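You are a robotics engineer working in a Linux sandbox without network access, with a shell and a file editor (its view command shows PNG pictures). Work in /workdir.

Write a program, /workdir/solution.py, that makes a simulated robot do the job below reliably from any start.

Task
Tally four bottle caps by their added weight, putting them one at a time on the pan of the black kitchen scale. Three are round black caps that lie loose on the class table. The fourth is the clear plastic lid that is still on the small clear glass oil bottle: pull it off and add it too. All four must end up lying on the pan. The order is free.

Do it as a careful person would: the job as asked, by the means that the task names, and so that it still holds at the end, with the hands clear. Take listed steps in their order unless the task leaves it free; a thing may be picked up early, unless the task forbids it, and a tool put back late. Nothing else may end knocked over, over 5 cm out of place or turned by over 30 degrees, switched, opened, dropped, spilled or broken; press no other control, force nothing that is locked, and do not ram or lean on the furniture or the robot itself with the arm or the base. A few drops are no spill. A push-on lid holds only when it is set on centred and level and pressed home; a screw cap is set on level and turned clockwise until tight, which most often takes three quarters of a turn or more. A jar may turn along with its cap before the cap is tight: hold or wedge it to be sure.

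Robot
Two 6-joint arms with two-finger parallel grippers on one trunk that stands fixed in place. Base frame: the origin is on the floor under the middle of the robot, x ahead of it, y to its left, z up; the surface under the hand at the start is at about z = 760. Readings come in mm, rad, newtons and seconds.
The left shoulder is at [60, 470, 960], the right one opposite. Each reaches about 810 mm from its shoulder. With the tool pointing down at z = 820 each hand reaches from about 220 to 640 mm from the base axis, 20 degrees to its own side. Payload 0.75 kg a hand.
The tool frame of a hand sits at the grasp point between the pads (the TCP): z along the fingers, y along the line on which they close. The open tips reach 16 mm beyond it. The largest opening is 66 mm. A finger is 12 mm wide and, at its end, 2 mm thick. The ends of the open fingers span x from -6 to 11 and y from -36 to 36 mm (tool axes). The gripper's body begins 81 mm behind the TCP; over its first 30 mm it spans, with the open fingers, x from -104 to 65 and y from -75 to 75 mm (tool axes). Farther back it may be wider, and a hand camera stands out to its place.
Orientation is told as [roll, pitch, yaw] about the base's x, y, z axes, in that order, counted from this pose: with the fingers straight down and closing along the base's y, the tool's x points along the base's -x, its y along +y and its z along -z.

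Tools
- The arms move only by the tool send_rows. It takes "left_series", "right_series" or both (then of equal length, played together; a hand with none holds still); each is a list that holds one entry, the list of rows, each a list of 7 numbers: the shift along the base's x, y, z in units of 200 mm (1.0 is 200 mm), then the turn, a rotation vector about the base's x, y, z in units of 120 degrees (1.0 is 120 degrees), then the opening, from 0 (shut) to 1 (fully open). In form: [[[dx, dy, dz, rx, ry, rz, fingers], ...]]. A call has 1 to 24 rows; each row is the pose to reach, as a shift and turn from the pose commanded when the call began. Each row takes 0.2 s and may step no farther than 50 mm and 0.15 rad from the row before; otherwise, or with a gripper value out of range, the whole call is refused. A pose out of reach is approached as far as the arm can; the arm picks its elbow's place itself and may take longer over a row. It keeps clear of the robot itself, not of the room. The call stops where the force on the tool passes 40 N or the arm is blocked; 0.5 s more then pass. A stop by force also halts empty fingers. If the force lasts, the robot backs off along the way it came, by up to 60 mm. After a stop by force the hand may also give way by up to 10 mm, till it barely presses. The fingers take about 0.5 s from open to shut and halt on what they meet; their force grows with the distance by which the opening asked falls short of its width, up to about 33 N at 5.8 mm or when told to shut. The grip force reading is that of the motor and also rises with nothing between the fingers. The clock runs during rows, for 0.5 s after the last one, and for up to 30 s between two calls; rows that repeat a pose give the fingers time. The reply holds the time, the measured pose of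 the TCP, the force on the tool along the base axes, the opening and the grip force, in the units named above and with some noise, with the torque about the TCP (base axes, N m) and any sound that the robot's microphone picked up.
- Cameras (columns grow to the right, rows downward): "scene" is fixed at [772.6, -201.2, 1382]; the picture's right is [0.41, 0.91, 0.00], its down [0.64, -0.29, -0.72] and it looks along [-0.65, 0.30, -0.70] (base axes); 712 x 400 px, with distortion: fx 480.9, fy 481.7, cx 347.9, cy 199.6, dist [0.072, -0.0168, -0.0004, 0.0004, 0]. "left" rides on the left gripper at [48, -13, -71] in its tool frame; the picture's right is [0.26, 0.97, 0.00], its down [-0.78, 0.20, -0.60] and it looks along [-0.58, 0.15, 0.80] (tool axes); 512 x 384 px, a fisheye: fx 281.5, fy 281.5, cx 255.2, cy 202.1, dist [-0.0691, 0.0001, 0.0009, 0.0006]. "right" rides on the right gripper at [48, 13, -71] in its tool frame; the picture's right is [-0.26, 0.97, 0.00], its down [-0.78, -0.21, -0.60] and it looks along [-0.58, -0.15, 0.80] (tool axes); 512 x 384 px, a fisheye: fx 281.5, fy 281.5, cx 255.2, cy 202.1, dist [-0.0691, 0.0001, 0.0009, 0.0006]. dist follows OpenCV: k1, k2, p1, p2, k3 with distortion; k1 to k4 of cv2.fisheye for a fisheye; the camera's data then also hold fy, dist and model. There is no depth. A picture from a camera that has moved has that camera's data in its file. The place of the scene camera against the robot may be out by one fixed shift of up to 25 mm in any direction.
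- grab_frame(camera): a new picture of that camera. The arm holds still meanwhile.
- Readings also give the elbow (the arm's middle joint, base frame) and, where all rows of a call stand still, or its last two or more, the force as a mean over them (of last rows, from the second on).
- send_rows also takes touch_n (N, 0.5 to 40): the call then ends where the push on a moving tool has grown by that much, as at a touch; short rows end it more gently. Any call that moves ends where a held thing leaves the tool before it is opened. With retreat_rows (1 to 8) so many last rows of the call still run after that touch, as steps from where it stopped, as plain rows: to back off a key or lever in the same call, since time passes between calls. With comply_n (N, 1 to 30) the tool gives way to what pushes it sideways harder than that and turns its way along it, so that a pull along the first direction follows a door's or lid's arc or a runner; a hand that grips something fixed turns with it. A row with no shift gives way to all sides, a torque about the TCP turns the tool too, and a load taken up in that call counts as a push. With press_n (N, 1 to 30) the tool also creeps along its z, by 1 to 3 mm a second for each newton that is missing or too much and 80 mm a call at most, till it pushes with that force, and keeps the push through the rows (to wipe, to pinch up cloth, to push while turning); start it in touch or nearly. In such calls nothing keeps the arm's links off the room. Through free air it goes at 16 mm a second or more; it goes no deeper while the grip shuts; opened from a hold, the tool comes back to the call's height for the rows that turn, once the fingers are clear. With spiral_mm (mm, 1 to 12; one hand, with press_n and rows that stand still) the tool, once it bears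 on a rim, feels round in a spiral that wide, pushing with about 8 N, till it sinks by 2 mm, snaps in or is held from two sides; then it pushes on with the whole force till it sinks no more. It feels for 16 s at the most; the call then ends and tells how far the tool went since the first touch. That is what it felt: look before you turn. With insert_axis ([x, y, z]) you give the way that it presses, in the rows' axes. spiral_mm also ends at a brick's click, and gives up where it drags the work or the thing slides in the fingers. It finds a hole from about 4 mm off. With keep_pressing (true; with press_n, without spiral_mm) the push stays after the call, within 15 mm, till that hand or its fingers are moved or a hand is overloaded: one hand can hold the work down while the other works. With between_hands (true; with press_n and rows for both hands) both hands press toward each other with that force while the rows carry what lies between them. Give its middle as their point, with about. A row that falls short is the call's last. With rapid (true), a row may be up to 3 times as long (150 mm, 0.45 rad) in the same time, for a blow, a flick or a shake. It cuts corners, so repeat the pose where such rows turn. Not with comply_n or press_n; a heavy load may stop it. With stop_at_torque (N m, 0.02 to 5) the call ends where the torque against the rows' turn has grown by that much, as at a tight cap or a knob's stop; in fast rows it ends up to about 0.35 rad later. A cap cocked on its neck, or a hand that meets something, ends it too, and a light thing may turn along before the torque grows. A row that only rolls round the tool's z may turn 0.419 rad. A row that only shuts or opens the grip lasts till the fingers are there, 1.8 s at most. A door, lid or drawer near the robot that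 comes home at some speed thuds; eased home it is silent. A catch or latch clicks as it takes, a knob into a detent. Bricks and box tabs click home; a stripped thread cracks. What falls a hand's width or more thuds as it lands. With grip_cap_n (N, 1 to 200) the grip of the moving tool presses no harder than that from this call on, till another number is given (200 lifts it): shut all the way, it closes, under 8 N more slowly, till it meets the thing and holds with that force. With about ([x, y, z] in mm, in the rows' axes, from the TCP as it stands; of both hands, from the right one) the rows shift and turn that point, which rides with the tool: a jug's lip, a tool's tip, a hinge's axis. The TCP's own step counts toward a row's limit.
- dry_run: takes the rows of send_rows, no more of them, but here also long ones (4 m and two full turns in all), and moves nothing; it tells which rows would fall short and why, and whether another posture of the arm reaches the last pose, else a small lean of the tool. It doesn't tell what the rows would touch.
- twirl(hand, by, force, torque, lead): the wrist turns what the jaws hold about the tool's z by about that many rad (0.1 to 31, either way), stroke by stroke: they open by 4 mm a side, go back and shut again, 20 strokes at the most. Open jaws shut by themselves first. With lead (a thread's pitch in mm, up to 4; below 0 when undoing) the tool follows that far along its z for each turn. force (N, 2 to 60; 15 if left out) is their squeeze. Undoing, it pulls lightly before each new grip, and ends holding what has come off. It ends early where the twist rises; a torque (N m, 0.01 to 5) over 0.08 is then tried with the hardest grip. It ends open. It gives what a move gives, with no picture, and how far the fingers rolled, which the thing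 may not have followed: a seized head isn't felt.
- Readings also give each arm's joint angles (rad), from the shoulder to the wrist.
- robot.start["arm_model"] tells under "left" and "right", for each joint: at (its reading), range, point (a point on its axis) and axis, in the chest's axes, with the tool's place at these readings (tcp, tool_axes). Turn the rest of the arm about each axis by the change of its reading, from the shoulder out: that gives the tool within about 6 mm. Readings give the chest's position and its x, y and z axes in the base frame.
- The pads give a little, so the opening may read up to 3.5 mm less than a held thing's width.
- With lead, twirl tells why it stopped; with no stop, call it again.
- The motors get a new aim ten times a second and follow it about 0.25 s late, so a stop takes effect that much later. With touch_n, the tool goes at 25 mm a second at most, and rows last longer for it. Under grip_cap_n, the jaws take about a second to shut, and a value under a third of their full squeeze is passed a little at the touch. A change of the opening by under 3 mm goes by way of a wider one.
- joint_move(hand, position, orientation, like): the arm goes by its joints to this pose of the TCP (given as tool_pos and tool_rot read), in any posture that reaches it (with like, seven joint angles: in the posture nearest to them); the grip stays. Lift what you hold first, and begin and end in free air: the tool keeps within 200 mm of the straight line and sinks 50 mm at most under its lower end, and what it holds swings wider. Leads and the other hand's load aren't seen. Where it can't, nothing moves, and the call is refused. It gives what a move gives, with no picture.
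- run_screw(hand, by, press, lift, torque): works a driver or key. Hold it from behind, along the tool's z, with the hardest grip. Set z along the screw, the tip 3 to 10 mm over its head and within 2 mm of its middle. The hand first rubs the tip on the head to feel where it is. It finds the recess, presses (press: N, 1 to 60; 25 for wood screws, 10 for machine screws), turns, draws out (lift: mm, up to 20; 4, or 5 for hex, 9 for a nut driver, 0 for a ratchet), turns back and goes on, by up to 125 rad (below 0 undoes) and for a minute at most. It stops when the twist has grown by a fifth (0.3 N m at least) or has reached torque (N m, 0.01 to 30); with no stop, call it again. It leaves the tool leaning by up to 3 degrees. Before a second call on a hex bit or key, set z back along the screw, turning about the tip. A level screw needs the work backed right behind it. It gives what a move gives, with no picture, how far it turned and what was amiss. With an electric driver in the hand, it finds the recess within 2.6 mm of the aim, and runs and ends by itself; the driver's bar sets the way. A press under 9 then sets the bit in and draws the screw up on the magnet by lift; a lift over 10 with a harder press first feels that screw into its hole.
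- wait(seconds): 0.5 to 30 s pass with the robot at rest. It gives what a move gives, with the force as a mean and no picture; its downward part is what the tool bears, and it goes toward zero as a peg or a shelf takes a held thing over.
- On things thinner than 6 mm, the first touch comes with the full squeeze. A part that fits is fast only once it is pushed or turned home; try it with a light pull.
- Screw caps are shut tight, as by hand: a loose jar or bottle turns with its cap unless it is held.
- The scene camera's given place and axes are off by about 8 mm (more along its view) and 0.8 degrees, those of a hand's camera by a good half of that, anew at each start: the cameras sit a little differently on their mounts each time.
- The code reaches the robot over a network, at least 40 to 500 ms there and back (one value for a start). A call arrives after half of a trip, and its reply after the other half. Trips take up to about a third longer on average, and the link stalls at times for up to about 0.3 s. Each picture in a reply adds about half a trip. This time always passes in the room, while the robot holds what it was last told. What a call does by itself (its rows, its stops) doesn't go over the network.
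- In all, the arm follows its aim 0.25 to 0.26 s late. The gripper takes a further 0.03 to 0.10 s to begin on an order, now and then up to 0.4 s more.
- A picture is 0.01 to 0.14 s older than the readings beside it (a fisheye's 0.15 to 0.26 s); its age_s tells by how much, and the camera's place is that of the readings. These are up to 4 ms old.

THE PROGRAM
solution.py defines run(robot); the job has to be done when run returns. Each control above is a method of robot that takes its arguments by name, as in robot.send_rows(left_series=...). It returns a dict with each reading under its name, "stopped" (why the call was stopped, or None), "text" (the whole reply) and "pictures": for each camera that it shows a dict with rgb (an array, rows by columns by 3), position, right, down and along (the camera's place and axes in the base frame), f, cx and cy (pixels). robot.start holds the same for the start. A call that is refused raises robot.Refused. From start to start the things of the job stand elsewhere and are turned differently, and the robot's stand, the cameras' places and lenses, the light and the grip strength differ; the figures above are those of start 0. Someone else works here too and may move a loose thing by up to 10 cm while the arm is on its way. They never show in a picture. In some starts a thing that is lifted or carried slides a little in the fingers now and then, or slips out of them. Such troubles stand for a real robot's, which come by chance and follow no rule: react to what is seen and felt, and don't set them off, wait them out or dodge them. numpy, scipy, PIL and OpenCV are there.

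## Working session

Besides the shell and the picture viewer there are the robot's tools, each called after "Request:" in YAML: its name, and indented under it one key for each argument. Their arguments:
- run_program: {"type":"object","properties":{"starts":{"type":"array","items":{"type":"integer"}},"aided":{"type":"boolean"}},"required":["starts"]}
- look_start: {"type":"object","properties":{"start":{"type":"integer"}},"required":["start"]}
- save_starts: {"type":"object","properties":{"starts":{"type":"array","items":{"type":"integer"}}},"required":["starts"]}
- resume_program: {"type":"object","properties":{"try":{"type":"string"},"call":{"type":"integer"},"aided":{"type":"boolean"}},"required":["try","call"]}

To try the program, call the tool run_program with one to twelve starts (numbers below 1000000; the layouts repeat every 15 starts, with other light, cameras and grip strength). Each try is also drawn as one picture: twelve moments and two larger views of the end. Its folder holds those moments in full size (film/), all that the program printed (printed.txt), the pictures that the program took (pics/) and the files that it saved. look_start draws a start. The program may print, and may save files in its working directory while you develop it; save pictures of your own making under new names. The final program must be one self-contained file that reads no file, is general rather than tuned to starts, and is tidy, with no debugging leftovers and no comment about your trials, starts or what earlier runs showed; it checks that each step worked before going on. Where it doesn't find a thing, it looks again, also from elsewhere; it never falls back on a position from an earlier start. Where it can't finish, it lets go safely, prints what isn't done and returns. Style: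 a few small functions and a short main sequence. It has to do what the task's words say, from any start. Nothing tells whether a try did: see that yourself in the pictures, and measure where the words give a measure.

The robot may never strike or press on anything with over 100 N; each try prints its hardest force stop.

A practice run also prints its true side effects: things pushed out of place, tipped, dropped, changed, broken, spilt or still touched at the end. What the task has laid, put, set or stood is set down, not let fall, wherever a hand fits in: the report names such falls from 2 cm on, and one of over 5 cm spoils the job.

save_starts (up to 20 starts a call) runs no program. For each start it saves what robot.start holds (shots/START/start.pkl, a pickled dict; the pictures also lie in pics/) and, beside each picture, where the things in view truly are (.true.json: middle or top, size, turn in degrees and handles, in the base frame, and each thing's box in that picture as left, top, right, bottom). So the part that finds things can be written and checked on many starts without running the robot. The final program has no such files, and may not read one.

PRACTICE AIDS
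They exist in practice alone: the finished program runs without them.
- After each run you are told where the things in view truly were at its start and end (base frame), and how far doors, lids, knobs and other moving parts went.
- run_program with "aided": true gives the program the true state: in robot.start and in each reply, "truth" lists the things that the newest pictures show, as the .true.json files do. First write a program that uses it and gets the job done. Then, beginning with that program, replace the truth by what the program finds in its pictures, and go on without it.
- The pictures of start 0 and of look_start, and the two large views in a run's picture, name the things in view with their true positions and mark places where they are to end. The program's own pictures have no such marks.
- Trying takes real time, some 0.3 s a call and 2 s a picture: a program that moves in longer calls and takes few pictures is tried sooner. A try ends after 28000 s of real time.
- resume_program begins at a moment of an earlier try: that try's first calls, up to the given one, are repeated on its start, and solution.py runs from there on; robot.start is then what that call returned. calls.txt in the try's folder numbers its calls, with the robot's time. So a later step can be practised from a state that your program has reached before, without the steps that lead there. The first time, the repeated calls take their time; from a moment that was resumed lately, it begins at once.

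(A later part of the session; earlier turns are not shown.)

```bash
cd /workdir && cat core.py
```

```text
"""Put three black caps and the oil bottle's clear lid on the pan of the kitchen scale, one at a time.

Places are in mm from the middle of the pan, heights from the floor, headings and pitches in degrees.
The arms' readings are inexact, so each arm corrects them whenever its camera sees the scale.
"""
import copy
import itertools
from collections import namedtuple

import cv2
import numpy as np
from numpy.linalg import inv, norm
from scipy.spatial.transform import Rotation as Rot

# Sizes of the things. A rim is (radius, height) of a half circle: the near half, or the far one if negative.
TABLE, PAN_TOP = 762, 780
PAN_HALF, SCALE_HALF, SCALE_MIDDLE = np.array([70, 73]), np.array([110.3, 85.1]), np.array([-18, 0])
Kind = namedtuple("Kind", "name radius height grip_height grip_depth least_likeness rims")
CAP = Kind("cap", 14, 16, 10, 11, .5, ((-13.4, 15.5), (13.2, 15.5), (13.6, 0)))
LID = Kind("lid", 23.5, 10, 11, 11, .5, ((-23.6, 9.5), (23.3, 9.5), (23.5, .5)))
BOTTLE = Kind("bottle", 24.5, 94, 44, 6, .36, ((-19.5, 93), (24, 40), (23.2, 2)))
LID_ON_BOTTLE = LID._replace(rims=((-23.5, 93), (23.2, 93), (24, 84.5)))
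WANTED = BOTTLE, LID, CAP, CAP, CAP

# The arm: its moving joints, their play (rad), their sag (rad per mm of reach), and edges of an open finger.
OPEN = 66
JOINTS = [0, 1, 3, 4, 5, 6]
PLAY = np.array([2.6, 18.3, 6.6, 2.0, 3.3, 3.5]) / 1e3
SAG = np.array([0, .066, 0, 0, 0, 0]) / 1e3
FINGER_EDGES = np.array([[(-1.7, 33.4, 13.2), (-16.3, 37.5, -25.5), (-1, 0, 0)],
                         [(1.0, 33.0, 15.3), (8.0, 33.0, 15.3), (0, -1, 0)],
                         [(9.1, 37.1, 13.3), (13.8, 46.5, -9.3), (1, 0, 0)],
                         [(1.5, 35.4, -4.7), (-4.7, 37.1, -21.7), (-1, 0, 0)],
                         [(2.9, 35.7, -4.4), (4.5, 36.6, -13.0), (1, 0, 0)]])

# Spreads of a correction: six joint offsets, three camera tilts, and the scale's x, y, z and yaw.
FIRST_DOUBT = np.array([.8, .6, .6, 2.5, 2, 2.5, .4, .4, .4, 0, 0, 1.5, 0])
DRIFT = np.array([.03, .03, .03, .3, .3, .3, 0, 0, 0, .3, .3, .2, .05])
NEWLY_FOUND = np.array([0, 0, 0, 0, 0, 0, 0, 0, 0, 25, 25, 0, 6])

OVERVIEWS = (290, 120, 1010, -35, 68), (240, 90, 1070, -22, 68), (270, 40, 1040, -15, 72)  # x, y, z, heading, pitch
LOOKOUTS = (((-35, 72, 290, 10), (0, 70, 240, OPEN)),  # swing, pitch, distance, opening
            ((15, 72, 310, OPEN), (25, 54, 220, OPEN)))
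WAY_IN = (120, 30), (70, 0), (35, 0)  # back, up
TURNS = 0, -10, 10, -20, 20, -30, 30, -45, 45, -60, 60

Thing = namedtuple("Thing", "kind place")
Grip = namedtuple("Grip", "arm kind pose swing pitch")


class Setback(Exception):
    """A step did not work."""


# ---------------------------------------------------------------- geometry

def frame(position=(0, 0, 0), turn=np.eye(3)):
    pose = np.eye(4)
    pose[:3, :3], pose[:3, 3] = turn, position
    return pose


def yawed(x, y, z, yaw):
    return frame((x, y, z), Rot.from_euler("z", yaw, degrees=True).as_matrix())


def aimed(point, heading, pitch):
    """The tool at the point, its fingers along the heading and sloping down by the pitch."""
    return frame(point, Rot.from_euler("yz", [pitch + 90, heading], degrees=True).as_matrix())


def backed(pose, back, up=0):
    return frame((0, 0, up)) @ pose @ frame((0, 0, -back))


def apply(pose, points):
    return np.asarray(points) @ pose[:3, :3].T + pose[:3, 3]


def difference(start, end):
    turn = Rot.from_matrix(end[:3, :3] @ start[:3, :3].T)
    return np.r_[end[:3, 3] - start[:3, 3], turn.as_rotvec()]


def blend(start, end, share):
    shift, turn = np.split(share * difference(start, end), 2)
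    return frame(start[:3, 3] + shift, Rot.from_rotvec(turn).as_matrix() @ start[:3, :3])


def between(start, end, step):
    shift, turn = np.split(difference(start, end), 2)
    count = int(max(norm(shift) / step, norm(turn) / .08)) + 1
    return [blend(start, end, (index + 1) / count) for index in range(count)]


def grid(centre, spans, steps):
    axes = [np.arange(-span, span + step / 2, step) for span, step in zip(spans, steps)]
    return centre + np.stack(np.meshgrid(*axes), -1).reshape(-1, len(axes))


def surface(places):
    return np.where((abs(places - SCALE_MIDDLE) < SCALE_HALF).all(-1), PAN_TOP, TABLE)


def finger_points(width, side):
    tip = [(x, y, 17) for x in (-2, 11) for y in (-1, 3)]
    root = [(x, y, -55) for x in (-30, 23) for y in (5, 33)]
    return (np.linspace(tip, root, 8).reshape(-1, 3) + [0, width / 2, 0]) * [1, side, 1]


def hand_points(width):
    rail, camera = grid((0, 0, -93), (24, 75, 12), (12, 15, 24)), grid((50, 0, -80), (15, 28, 12), (15, 14, 24))
    housing = grid((-80, 0, -92), (25, 24, 0), (12.5, 12, 1))
    return np.vstack([finger_points(width, -1), finger_points(width, 1), rail, camera, housing])


def rounded_box(half_x, half_y, radius, count):
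    angle = np.arange(count) * 2 * np.pi / count
    ray = np.c_[np.cos(angle), np.sin(angle), 0 * angle]
    border = ray / abs(ray).max(1, keepdims=True) * [half_x, half_y, 0]
    core = np.clip(border, [radius - half_x, radius - half_y, 0], [half_x - radius, half_y - radius, 0])
    outward = (border - core) / norm(border - core, axis=1, keepdims=True)
    return core + radius * outward, outward


def scale_outline(places):
    """Points round the scale and its display, and the way to their lighter side, for each (x, y, yaw)."""
    body, outward = rounded_box(*SCALE_HALF, 22, 90)
    display, darker = rounded_box(11.7, 29.7, 1, 30)
    points = np.vstack([body + (*SCALE_MIDDLE, PAN_TOP - 1), display + (-104, 0, PAN_TOP)])
    turns = Rot.from_euler("z", -places[:, 2:], degrees=True).as_matrix()
    return points @ turns + places[:, None] * [1, 1, 0], np.vstack([outward, -darker]) @ turns


# ---------------------------------------------------------------- arms and cameras

class Arm:
    """One arm, moved with allowance for the offsets, play and sag of its joints."""

    def __init__(self, robot, hand):
        self.robot, self.hand, self.side = robot, hand, 1 if hand == "left" else -1
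        model, chest = robot.start["arm_model"][hand], np.array(robot.start["chest position"])
        self.home, axes, self.limits = (np.array(model[key])[JOINTS] for key in ("at", "axis", "range"))
        self.axes = axes / norm(axes, axis=1, keepdims=True)
        self.pivots = np.array(model["point"])[JOINTS] + chest
        self.tool = frame(model["tcp"] + chest, Rot.from_matrix(np.transpose(model["tool_axes"])).as_matrix())
        self.offsets, self.mount, self.base = np.zeros(6), np.eye(4), np.eye(4)
        self.doubt, self.has_bearings = np.diag(FIRST_DOUBT ** 2), False
        self.opening, self.resting_poses, self.heard_pop = OPEN, [], False
        self.read(robot.start)
        self.command = self.order(self.joints)

    def forward(self, joints):
        """The tool's pose and Jacobian."""
        chain, axes, pivots = np.eye(4), [], []
        turns = Rot.from_rotvec(self.axes * (joints - self.home)[:, None]).as_matrix()
        for axis, pivot, turn in zip(self.axes, self.pivots, turns):
            axes.append(chain[:3, :3] @ axis)
            pivots.append(apply(chain, pivot))
            chain = chain @ frame(pivot - turn @ pivot, turn)
        pose = chain @ self.tool
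        return pose, np.hstack([np.cross(axes, pose[:3, 3] - pivots), axes]).T

    def inverse(self, goal, joints):
        for _ in range(30):
            pose, jacobian = self.forward(joints)
            step = np.linalg.lstsq(jacobian, difference(pose, goal), rcond=2e-5)[0]
            if abs(step).max() < 1e-4:
                break
            joints = joints + step * min(1, .3 / abs(step).max())
        return joints

    def read(self, reply):
        turn = Rot.from_euler("xyz", reply[self.hand + "_tool_rot"]).as_matrix() @ np.diag([-1, 1, -1])
        self.reading = frame(reply[self.hand + "_tool_pos"], turn)
        self.joints = self.inverse(self.reading, np.array(reply[self.hand + "_joint angles"])[JOINTS])
        self.width = reply[self.hand + "_width"]
        self.heard_pop |= "pop" in reply["text"]

    @property
    def pose(self):
        return self.base @ self.forward(self.joints + self.offsets)[0]

    def corrected(self, change):
        tilt = frame(turn=Rot.from_rotvec(change[6:9], degrees=True).as_matrix())
        return self.offsets + np.radians(change[:6]), tilt @ self.mount, yawed(*change[9:]) @ self.base

    def order(self, joints):
        """The pose to command so that the joints, sagging under their weight, stand at these angles."""
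        wrist = backed(self.forward(joints)[0], 200)
        return self.forward(joints - SAG * norm(wrist[:2, 3] - self.pivots[1, :2]))[0]

    def heading(self, point):
        x, y, _ = point - apply(self.base, self.pivots[1])
        return np.degrees(np.arctan2(y, x))

    def aimed(self, point, swing, pitch):
        """The tool at the point, heading away from the shoulder but swung inward."""
        return aimed(point, self.heading(point) - swing * self.side, pitch)

    def reaches(self, goal):
        """Whether the pose is within the joints' ranges, with neither elbow nor wrist straight."""
        goal = inv(self.base) @ goal
        if norm(backed(goal, 200)[:3, 3] - self.pivots[1]) > 595:
            return False
        joints = self.inverse(goal, self.home) - self.offsets
        return abs(joints[4]) > .2 and (np.clip(joints, *self.limits.T) == joints).all()

    def send(self, poses):
        for first in range(0, len(poses), 24):
            part = poses[first:first + 24]
            rows = [difference(self.command, pose) / np.repeat([200, np.radians(120)], 3) for pose in part]
            series = [[[*row.tolist(), self.opening / OPEN] for row in rows]]
            reply = self.robot.send_rows(**{self.hand + "_series": series})
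            self.read(reply)
            if reply["stopped"]:
                self.command = self.order(self.joints)
                raise Setback(f"the {self.hand} hand was stopped: {reply['stopped']}")
            self.command = part[-1]

    def push(self, goal, step):
        """Go straight toward the goal, leading each joint by its play until it is there."""
        joints, path = self.joints + self.offsets, []
        for pose in between(self.pose, goal, step):
            before, joints = joints, self.inverse(inv(self.base) @ pose, joints)
            path.append(joints + PLAY * np.clip((joints - before) / .0005, -1, 1))
        self.send([self.order(each - self.offsets) for each in path + [path[-1], path[-1], joints]])

    def move(self, goal, step=30, within=20):
        """Push until the readings are near the goal, learning from them what pose is really commanded."""
        for _ in range(3):
            self.push(goal, step)
            self.command = blend(self.command, self.order(self.joints), .5)
            miss = norm(difference(self.pose, goal)[:3])
            if miss < within:
                return
        if miss > within + 6:
            raise Setback(f"the {self.hand} hand stays {miss:.0f} mm from its goal")

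    def grip(self, opening):
        self.opening = opening
        self.send([self.command] * 2)

    def park(self):
        self.move(self.base @ aimed((250, 270 * self.side, 1010), -25 * self.side, 80))


class View:
    """A new picture from an arm's camera."""

    def __init__(self, arm):
        self.arm, self.joints, self.width = arm, arm.joints, arm.width
        self.lens = lens = arm.robot.grab_frame(camera=arm.hand)["pictures"][arm.hand]
        axes = np.transpose([lens["right"], lens["down"], lens["along"]])
        self.seat = inv(arm.reading) @ frame(lens["position"], axes)
        self.grey = cv2.GaussianBlur(lens["rgb"].mean(2, dtype="f4"), (0, 0), .8) + 8
        self.place()

    def place(self, change=0 * DRIFT):
        offsets, mount, base = self.arm.corrected(change)
        self.tool = base @ self.arm.forward(self.joints + offsets)[0]
        self.camera = self.tool @ mount @ self.seat
        return self

    def pixels(self, points):
        lens, ray = self.lens, apply(inv(self.camera), points)
        radius = np.hypot(ray[..., :1], ray[..., 1:2]) + 1e-6
        angle = np.arctan2(radius, ray[..., 2:])
        bent = angle * np.polyval([*lens["dist"][::-1], 1], angle ** 2)
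        return ray[..., :2] / radius * bent * [lens["f"], lens["fy"]] + [lens["cx"], lens["cy"]]

    def hide_fingers(self):
        rows, columns = np.indices(self.grey.shape)
        self.grey[np.hypot(columns - self.lens["cx"], rows - self.lens["cy"]) > 262] = np.nan
        for side in (-1, 1):
            finger = apply(self.tool, finger_points(self.width, side))
            cv2.fillConvexPoly(self.grey, cv2.convexHull(self.pixels(finger).astype("i4")), np.nan)
        return self

    def search(self, outline, places, reach):
        """The place at which the outline best parts dark from light, and how well (up to 1)."""
        scores = []
        for part in np.array_split(places, len(places) // 2000 + 1):
            points, lighter = outline(part)
            light, dark = (sample(self.grey, self.pixels(points + way * lighter)) for way in (reach, -reach))
            scores.extend(np.nan_to_num(np.tanh(4 * np.log(light / dark))).mean(-1))
        return places[np.argmax(scores)], max(scores)

    def edges(self, points, lighter, window):
        """The points with an edge close by in the picture, its pixels, and the way across it."""
        pixels = self.pixels(points)
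        across = (self.pixels(points + np.cross([0, 0, 1], lighter)) - pixels)[:, ::-1] * [1, -1]
        across *= np.sign(((self.pixels(points + lighter) - pixels) * across).sum(1, keepdims=True))
        across /= norm(across, axis=1, keepdims=True)
        steps = np.arange(-window - 1, window + 1.1, .25)
        profile = sample(self.grey, pixels[:, None] + across[:, None] * steps[:, None])
        rise = profile[:, 8:] - profile[:, :-8]
        offset = steps[4:-4][rise.argmax(1)]
        seen = (rise.max(1) > 10) & (abs(offset) < window)
        return points[seen], (pixels + across * (offset[:, None] + .6))[seen], across[seen]

    def misfit(self, points, pixels, across):
        return ((self.pixels(points) - pixels) * across).sum(1)

    def likeness(self, kind, places):
        """How well edges run along all rims of such a thing if it stands at each place (0 to 1)."""
        down, right = np.gradient(np.log(self.grey))
        doubled = np.nan_to_num((right + 1j * down) ** 2 * (1 / (right ** 2 + down ** 2 + 1e-4)))
        field = cv2.GaussianBlur(np.dstack([doubled.real, doubled.imag]).astype("f4"), (0, 0), .9)
        radii, heights = np.transpose(kind.rims)[..., None]
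        spokes, scores = np.r_[0, np.exp(1j * np.linspace(-1.6, 1.6, 15))], []
        for part in np.array_split(places[:, None, None], len(places) // 4000 + 1):
            facing = np.exp(1j * np.angle((self.camera[:2, 3] - part) @ [1, 1j]))
            rims = part @ [1, 1j] + facing * radii * spokes
            pixels = self.pixels(np.stack(np.broadcast_arrays(rims.real, rims.imag, surface(part) + heights), -1))
            rim, chord = pixels[..., 2:-1, :], pixels[..., 3:, :] - pixels[..., 1:-2, :]
            edge = np.sqrt(np.nan_to_num(sample(field, rim)) @ [1, -1j])
            along, across = ((edge * (way @ [1, 1j])).real for way in (chord, rim - pixels[..., :1, :]))
            match = abs(edge) ** 2 / (1 + (9 * along / (across + 1e-9)) ** 4)
            scores.append(np.sqrt(match.mean(2)).mean(1) ** 2)
        return np.concatenate(scores)


def sample(image, pixels):
    flat = pixels.reshape(len(pixels), -1, 2).astype("f4")
    values = cv2.remap(image, flat, None, cv2.INTER_LINEAR, borderValue=np.nan)
    return values.reshape(pixels.shape[:-1] + image.shape[2:])


# ---------------------------------------------------------------- finding the scale

def seat_camera(views):
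    """Find how the camera sits on the hand from where the open fingers show."""
    view = copy.copy(views[0])
    view.grey = np.mean([each.grey for each in views], 0)
    edge = np.linspace(FINGER_EDGES[:, 0], FINGER_EDGES[:, 1], 8).reshape(-1, 3)
    lighter = np.tile(FINGER_EDGES[:, 2], (8, 1))
    points = apply(view.tool, np.vstack([edge, edge * [1, -1, 1]]))
    lighter = np.vstack([lighter, lighter * [1, -1, 1]]) @ view.tool[:3, :3].T
    shift = np.zeros(3)
    for spans, steps, reach in ((10, 10, 22), (1, 1, 2), 1.2), ((1.5, 1.5, 3), (.25, .25, .5), .4):
        shift, score = view.search(lambda shifts: (points - shifts[:, None] @ view.camera[:3, :3].T, lighter),
                                   grid(shift, spans, steps), reach)
    if score < .35:
        raise Setback(f"the {view.arm.hand} camera does not make out its fingers")
    view.arm.mount = view.arm.mount @ frame(view.seat[:3, :3] @ shift)


def slopes(measure, change):
    value = measure(change)
    return value, np.array([measure(change + nudge) - value for nudge in np.eye(len(change)) / 100]) * 100


def rough_fit(view, points, lighter, spread):
    """Narrow down the correction by keeping the trials that best part dark from light."""
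    change, random = 0 * DRIFT, np.random.default_rng(0)
    for reach in 9, 8, 6, 5, 4, 3, 2:
        pairs = np.array([points + reach * lighter, points - reach * lighter])
        pixels, rates = slopes(lambda trial: view.place(trial).pixels(pairs), change)
        trials = random.multivariate_normal(0 * change, spread, 3000)
        grey = sample(view.grey, pixels + np.tensordot(trials, rates, 1))
        best = trials[np.argsort(-np.nansum(np.tanh(2 * np.log(grey[:, 0] / grey[:, 1])), 1))[:50]]
        change, spread = change + best.mean(0), 1.5 * np.cov(best.T)
    return change


def fine_fit(view, points, lighter, change):
    """Draw the outline onto the nearest edges. Gives the support for the correction, itself and its doubt."""
    prior = inv(view.arm.doubt + np.diag(DRIFT ** 2))
    for window in 3, 3, 2, 2, 2:
        edges = view.place(change).edges(points, lighter, window)
        misfit, rates = slopes(lambda trial: view.place(trial).misfit(*edges), change)
        weighted = rates / (1 + misfit ** 2)
        doubt = inv(prior + weighted @ rates.T)
        change = change - doubt @ (weighted @ misfit + prior @ change)
    return (abs(misfit) < 1).sum() - change @ prior @ change / 2, change, doubt


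def fit_scale(view):
    """Correct the arm's readings by the scale's outline, if that shows about where it should."""
    arm = view.arm
    (points,), (lighter,) = scale_outline(np.zeros((1, 3)))
    wall_shows = (((view.place().camera[:3, 3] - points) * lighter).sum(1) > 15) & (points[:, 2] < PAN_TOP)
    points, lighter = points[~wall_shows], lighter[~wall_shows]
    guesses = 0 * DRIFT, rough_fit(view, points, lighter, arm.doubt + np.diag((4 * DRIFT) ** 2))
    support, change, doubt = max((fine_fit(view, points, lighter, guess) for guess in guesses), key=lambda fit: fit[0])
    fits = support > 45
    if fits:
        (arm.offsets, arm.mount, arm.base), arm.doubt = arm.corrected(change), doubt
    view.place()
    return fits


def find_scale(view):
    """Search the whole table for the scale and, if it is found, count the arm's places from there."""
    arm = view.arm
    base, doubt = arm.base, arm.doubt
    ahead = apply(base, (420, 0, 0)) * [1, 1, 0]
    (x, y, yaw), score = view.search(scale_outline, grid(ahead, (200, 250, 60), (8, 8, 6)), 8)
    arm.base, arm.doubt = inv(yawed(x, y, 0, yaw)) @ base, doubt + np.diag(NEWLY_FOUND ** 2)
    found = score > .5 and fit_scale(view)
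    if not found:
        arm.base, arm.doubt = base, doubt
    return found


def get_bearings(arm):
    """Look at the table from several places, and find the fingers and the scale in the pictures."""
    arm.opening, views = OPEN, []
    for x, y, z, heading, pitch in OVERVIEWS:
        arm.move(aimed((x, y * arm.side, z), heading * arm.side, pitch))
        views.append(View(arm))
    seat_camera(views)
    arm.has_bearings = any(find_scale(view.place().hide_fingers()) for view in reversed(views))
    if not arm.has_bearings:
        raise Setback(f"the {arm.hand} camera does not find the scale")


# ---------------------------------------------------------------- finding the things

def look_round(arm, lookouts):
    """Views of the scale and its surroundings."""
    if not arm.has_bearings:
        get_bearings(arm)
    for swing, pitch, distance, arm.opening in lookouts:
        arm.move(arm.aimed((*SCALE_MIDDLE, PAN_TOP), swing, pitch) @ frame((36, 0, -distance)))
        view = View(arm).hide_fingers()
        if fit_scale(view) or find_scale(view):
            yield view
    arm.park()


def pick_out(places, scores):
    """The wanted things that show in two views at least, none overlapping another."""
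    things = []
    for kind in WANTED:
        merit = np.sort(scores[kind], 0)[-2:].mean(0)
        for other in things:
            merit[norm(places - other.place, axis=1) < kind.radius + other.kind.radius - 4] = 0
        if merit.max() > kind.least_likeness:
            things.append(Thing(kind, places[merit.argmax()]))
    return things


def survey(arms):
    """Find the bottle, the caps and the lid if it lies loose. Look from elsewhere if one is missing."""
    places = grid(0, (190, 240), (2, 2))
    scores = {kind: [np.zeros(len(places))] * 2 for kind in WANTED}
    for lookouts in LOOKOUTS:
        for view in [view for arm in arms for view in look_round(arm, lookouts)]:
            for kind in scores:
                chart = view.likeness(kind, places).reshape(241, -1)
                scores[kind].append(np.maximum(chart, .95 * cv2.dilate(chart, None)).ravel())
        things = pick_out(places, scores)
        if len(things) == len(WANTED):
            break
    return things


def sight(arm, thing):
    """How far the thing stands from where it was seen."""
    shifts = grid(0, (12, 12), (.5, .5))
    scores = View(arm).hide_fingers().likeness(thing.kind, thing.place + shifts)
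    if scores.max() < thing.kind.least_likeness or abs(shifts[scores.argmax()]).max() > 10:
        raise Setback(f"the {thing.kind.name} is not where it was seen")
    return frame((*shifts[scores.argmax()], 0))


def on_pan(thing):
    return (abs(thing.place) + thing.kind.radius < PAN_HALF).all()


# ---------------------------------------------------------------- handling

def opening_for(kind):
    return min(2 * kind.radius + 19, OPEN)


def clearance(points, target, others):
    """How far the points keep from the other things, the scale's side and whatever stands behind the scale."""
    beside = abs(points[:, :2] - SCALE_MIDDLE) - SCALE_HALF
    gaps = [np.maximum(PAN_HALF[0] + 65 - points[:, 0], beside[:, 1])]
    if surface(target[:2]) == TABLE:
        gaps.append(np.maximum(beside.max(1), points[:, 2] - PAN_TOP))
    for kind, place in others:
        above = points[:, 2] - surface(place) - kind.height
        gaps.append(np.maximum(norm(points[:, :2] - place, axis=1) - kind.radius, above))
    return np.min(gaps)


def plan(arms, kind, targets, swing, pitches, others):
    """The first grip at one of the targets that is within reach and has room all along its way."""
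    hand = hand_points(opening_for(kind))
    for room, arm, target, pitch, turn in itertools.product((6, 1), arms, np.array(targets), pitches, TURNS):
        pose = arm.aimed(target, swing + turn, pitch) @ frame((-2, 0, -kind.grip_depth))
        way = [backed(pose, back) for back in range(0, 81, 20)]
        if arm.resting_poses:
            way += between(arm.pose, backed(pose, 0, arm.pose[2, 3] - pose[2, 3]), 20)
        points = np.vstack([apply(each, hand) for each in way])
        if clearance(points, target, others) > room and all(map(arm.reaches, way)):
            return Grip(arm, kind, pose, swing + turn, pitch)
    raise Setback(f"there is no room or reach to handle the {kind.name}")


def check_held(grip):
    if not .8 < grip.arm.width / (2 * grip.kind.radius) < 1.07:
        raise Setback(f"the {grip.kind.name} is not in the {grip.arm.hand} hand")


def take(grip, watcher, thing):
    """Bring the hand in by stages, each aimed anew at the thing through the watcher's camera, and shut it."""
    arm, pose = grip.arm, grip.pose
    arm.opening = opening_for(grip.kind)
    for back, up in WAY_IN:
        arm.move(backed(pose, back, up), 20, 3)
        pose = sight(watcher, thing) @ grip.pose
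    arm.move(pose, 8, 3)
    arm.resting_poses = [pose]
    arm.grip(0)
    check_held(grip)


def let_go(arm):
    """Lower what the hand holds to its newest resting pose, open the fingers, back away and park."""
    if arm.resting_poses and arm.width > 8:
        rest = arm.resting_poses.pop()
        height = arm.pose[2, 3] - rest[2, 3]
        if height > 12:
            arm.move(backed(rest, 0, height), 20, 8)
        arm.move(rest, 6, 8)
    if arm.opening == 0:
        arm.resting_poses = []
        arm.grip(min(arm.width + 19, OPEN))
    pose = arm.pose
    if pose[2, 3] < TABLE + 150:
        arm.move(backed(pose, 80), 10)
        arm.move(backed(pose, 120, 50))
    arm.park()


def put_on_pan(grip, others):
    """Set the held thing down on a free spot of the pan, near a corner if it can."""
    arm, kind = grip.arm, grip.kind
    spots = grid(0, (1, 1), (.5, .5)) * (PAN_HALF.min() - kind.radius - 15)
    spots = sorted(spots, key=lambda spot: (-norm(spot), norm(spot - arm.pose[:2, 3])))
    targets = [(*spot, PAN_TOP + kind.grip_height + 2) for spot in spots
               if all(norm(spot - other.place) > kind.radius + other.kind.radius + 8 for other in others)]
    check_held(grip)
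    arm.resting_poses.append(plan([arm], kind, targets, grip.swing, [grip.pitch], others).pose)
    let_go(arm)


def pick_up(arms, thing, others):
    """Lift a loose cap or lid just high enough to pass over what lies on the pan."""
    floor = surface(thing.place)
    grip = plan(arms, thing.kind, [(*thing.place, floor + thing.kind.grip_height)], 0, (70, 60, 50), others)
    take(grip, grip.arm, thing)
    grip.arm.move(backed(grip.arm.pose, 0, PAN_TOP + CAP.height + 7 - floor), 10, 5)
    return grip


def pull_lid(arms, bottle, others):
    """Hold the bottle with the farther hand and pull its lid off with the nearer one."""
    puller, holder = arms
    floor = surface(bottle.place)
    targets = [(*bottle.place, floor + BOTTLE.grip_height + higher) for higher in (0, 4, 8, 12)]
    hold = plan([holder], BOTTLE, targets, 20, (35, 30, 25, 45), others)
    lid = (*bottle.place, floor + BOTTLE.height - LID.height / 2)
    opposite = 180 - abs(puller.heading(lid) - holder.heading(lid)) - hold.swing
    grip = plan([puller], LID, [lid], opposite, [50], others)
    puller.move(backed(grip.pose, *WAY_IN[0]))
    for each in hold, grip:
        take(each, puller, Thing(LID_ON_BOTTLE, bottle.place))
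    start = puller.pose
    for lift in 30, 45, 65:
        puller.push(backed(start, 0, lift), 4)
        check_held(hold)
        check_held(grip)
        if puller.pose[2, 3] - start[2, 3] > (22 if puller.heard_pop or holder.heard_pop else 55):
            let_go(holder)
            return grip
    raise Setback("the lid does not come off")


def weigh(arms, thing, things):
    """Put the thing on the pan; of the bottle, its lid."""
    arms = sorted(arms, key=lambda arm: -arm.side * thing.place[1])
    others = [other for other in things if other is not thing]
    if thing.kind is BOTTLE:
        put_on_pan(pull_lid(arms, thing, others), things)
    else:
        put_on_pan(pick_up(arms, thing, others), others)


def next_thing(things, setbacks):
    """What to handle next: the lid first, but something else after three setbacks in a row."""
    kinds = [thing.kind for thing in things]
    waiting = [thing for thing in things if (LID not in kinds if thing.kind is BOTTLE else not on_pan(thing))]
    if BOTTLE not in kinds or not waiting:
        raise Setback("not all things are in sight")
    return waiting[setbacks // 3 % len(waiting)]


def run(robot):
    arms = Arm(robot, "left"), Arm(robot, "right")
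    weighed, setbacks = [], 0
    for rounds_left in reversed(range(16)):
        try:
            for arm in sorted(arms, key=lambda arm: -arm.pose[2, 3]):
                let_go(arm)
            things = survey(arms)
            weighed = [thing.kind for thing in things if thing.kind is not BOTTLE and on_pan(thing)]
            if len(weighed) == 4 or not rounds_left:
                break
            weigh(arms, next_thing(things, setbacks), things)
            setbacks = 0
        except (Setback, robot.Refused) as trouble:
            print(f"Setback: {trouble}.")
            setbacks += 1
    if len(weighed) == 4:
        print("Done: the three caps and the lid lie on the pan.")
    else:
        print(f"Not done: {3 - weighed.count(CAP)} cap(s) and {1 - weighed.count(LID)} lid not seen on the pan.")
```

```bash
cd /workdir && cat dev.py && cat ed.py m1.py && ls . runs | head -100
```

```text
import pickle, traceback, sys
np.set_printoptions(precision=1, suppress=True, linewidth=200)
LOG, TRUE, ARMS, SEEN, SENT = [], {}, {}, {}, []
def note(*a):
    line = ' '.join(str(round(float(x), 2) if isinstance(x, (float, np.floating)) else x) for x in a)
    open('notes.txt', 'a').write('[%d %s] ' % (len(LOG) - 1, TRUE.get('t')) + line + '\n')
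NAMES = {'cap': 'bottle cap', 'lid': 'plastic lid', 'bottle': 'oil bottle'}
def absorb(tr):
    new = {}
    for t in tr or []: new.setdefault(t['name'], []).append(t)
    TRUE.update(new)
def true_at(name):
    if 'kitchen scale pan' not in TRUE: return []
    P = TRUE['kitchen scale pan'][0]['top']
    return [np.r_[np.array(t['centre']) - [P[0], P[1], 0], t.get('tilt', 0)] for t in TRUE.get(NAMES.get(name, name), [])]
def err(kind, place):
    return min((place - t[:2] for t in true_at(kind.name)), key=norm, default='')
class Spy:
    def __init__(s, robot): s.robot, s.start, s.Refused, s.last = robot, robot.start, robot.Refused, robot.start; absorb(s.start.get('truth'))
    def grab_frame(s, camera):
        r = s.robot.grab_frame(camera=camera); absorb(r.get('truth')); a = ARMS.get(camera)
        LOG.append((camera, r, s.last, a and dict(base=a.base, offsets=a.offsets, mount=a.mount, doubt=a.doubt))); return r
    def send_rows(s, **k):
        s.last = r = s.robot.send_rows(**k); TRUE['t'] = r['time']; h = next(iter(k))[:-7]; SENT.append((h, k[h + '_series'][0], {a: b for a, b in r.items() if a.startswith((h, 'time'))}))
        odd = [l for l in r['text'].split('\n') if not l.startswith(('left_', 'right_', 'chest', 'time', 'left joints', 'right joints'))]
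        if odd or r['stopped']: note('  !!', h, r['stopped'], odd, r[h + '_width'], r[h + '_force'])
        for a in ARMS.values():
            if a.opening == 0 and r[a.hand + '_grasp_force'] < 15: note('  loose', a.hand, r[a.hand + '_grasp_force'], r[a.hand + '_width'])
        return r
def _pick_out(L, ret):
    s = ''
    for kind in L['scores']:
        merit = np.sort(L['scores'][kind], 0)[-2:].mean(0); P = L['places']
        for t in ret:
            if t.kind is kind: s += ' %s %s %.2f e%s' % (kind.name, t.place, merit[norm(P - t.place, axis=1).argmin()], err(kind, t.place))
        for t in ret: merit[norm(P - t.place, axis=1) < kind.radius + t.kind.radius - 4] = 0
        s += ' (next %s %.2f %s) |' % (kind.name, merit.max(), P[merit.argmax()])
    note('SURVEY', len(L['scores'][CAP]) - 2, s)
def _fit(L, ret):
    v = L['view']; i = [k for k, x in enumerate(LOG) if x[1]['pictures'][x[0]] is v.lens][0]; SEEN[i] = (v.camera, v.tool)
    n = int(L['support'])
    if n > 30 or sys._getframe(3).f_code.co_name != 'sight': note('   fit', L['arm'].hand, ret, n, L['change'])
WATCH = {
    Arm.push: lambda L, r: open('pushes.txt', 'a').write('%s %s %s step %s n %d miss %s\n' % (TRUE['t'], L['self'].hand, sys._getframe(4).f_code.co_name, L['step'], len(L['path']), difference(L['goal'], L['self'].pose)[:3])),
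    Arm.__init__: lambda L, r: ARMS.update({L['hand']: L['self']}),
    seat_camera: lambda L, r: note('mount', L['view'].arm.mount[:3, 3], L['score']),
    find_scale: lambda L, r: note('find', r, L['x'], L['y'], L['yaw'], L['score']),
    View.hide_fingers: lambda L, v: SEEN.update({len(LOG) - 1: (v.camera, v.tool)}) if LOG[-1][1]['pictures'][LOG[-1][0]] is v.lens else 0,
    fit_scale: _fit, pick_out: _pick_out,
    sight: lambda L, r: note(' sight', L['thing'].kind.name, L['scores'].max(), r[:2, 3], 'e', err(L['thing'].kind, L['thing'].place + r[:2, 3])),
    plan: lambda L, r: note('plan', r.arm.hand, r.kind.name, L['target'], r.swing, r.pitch, 'room', clearance(L['points'], L['target'], L['others'])),
    take: lambda L, r: note('took', L['grip'].kind.name, L['arm'].width, difference(L['pose'], L['arm'].pose)[:3]),
    pull_lid: lambda L, r: note('pulled', L['lift'], L['puller'].pose[2, 3] - L['start'][2, 3], L['puller'].width),
}
CODES = {f.__code__: w for f, w in WATCH.items()}
def _returned(code, offset, value): CODES[code](sys._getframe(1).f_locals, value)
_M = sys.monitoring
if _M.get_tool(4) is None: _M.use_tool_id(4, 'dev')
_M.register_callback(4, _M.events.PY_RETURN, _returned)
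for _c in CODES: _M.set_local_events(4, _c, _M.events.PY_RETURN)
def _setback(s, *a):
    L = sys._getframe(1).f_locals; note('SETBACK', *a, *([L['scores'].max(), L['shifts'][L['scores'].argmax()], true_at(L['thing'].kind.name)] if 'shifts' in L else []))
Setback.__init__ = _setback
main = run
def run(robot):
    LOG.clear(); TRUE.clear(); SEEN.clear(); SENT.clear()
    try: main(Spy(robot))
    except Exception: print(traceback.format_exc()[-500:]); note(traceback.format_exc())
    finally: note('end'); pickle.dump(SENT, open('sent.pkl', 'wb')); pickle.dump((robot.start, LOG), open('log.pkl', 'wb')); pickle.dump(SEEN, open('cam.pkl', 'wb'))
def ed(*pairs, f='core.py'):
    s=open(f).read()
    for a,b in zip(pairs[::2],pairs[1::2]):
        assert s.count(a)==1,(s.count(a),a)
        s=s.replace(a,b)
    open(f,'w').write(s)
import pickle,sys,cv2; from mont import mont
st,L=pickle.load(open(sys.argv[1]+'/log.pkl','rb')); cols=int(sys.argv[2]); ims=[]
for i in map(int,sys.argv[3:]):
    c,r=L[i][:2]; im=r['pictures'][c]['rgb'][...,::-1].copy(); cv2.putText(im,'%d %s'%(i,c),(3,14),0,.5,(0,255,255)); ims.append(im)
cv2.imwrite('v/a.png',mont(ims,cols))
.:
a2.py
a3.py
a5.py
a6.py
a7.py
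a8.py
b1.py
b2.py
b3.py
b4.py
b5.py
b6.py
base0.py
base1.py
c1.py
c2.py
c3.py
c4.py
c5.py
c6.py
cal.pkl
cal2.pkl
col.py
core.py
core_v1.py
dev.py
dev_v1.py
e1.py
e2.py
e3.py
e4.py
e5.py
ed.py
geo.py
kin.py
lib.py
lib_v1.py
m1.py
mont.py
mv.py
p1.py
p2.py
p3.py
pics
q1.py
q2.py
q3.py
q4.py
q5.py
ref.pkl
rep.py
rp.py
runs
s1.py
s2.py
servo.pkl
shots
solution.py
start0
t1.py
t2.py
tab.py
task.py
v
watch.pkl

runs:
002_start13
003_start4
004_start0
004_start1
004_start7
005_start4
005_start6
006_start4
006_start6
007_start0
007_start11
007_start5
008_start21
008_start22
009_start23
009_start24
009_start25
009_start26
009_start27
009_start28
009_start29
009_start30
009_start31
009_start32
010_start0
010_start3
011_start0
011_start3
011_start7
011_start8
012_start1
```

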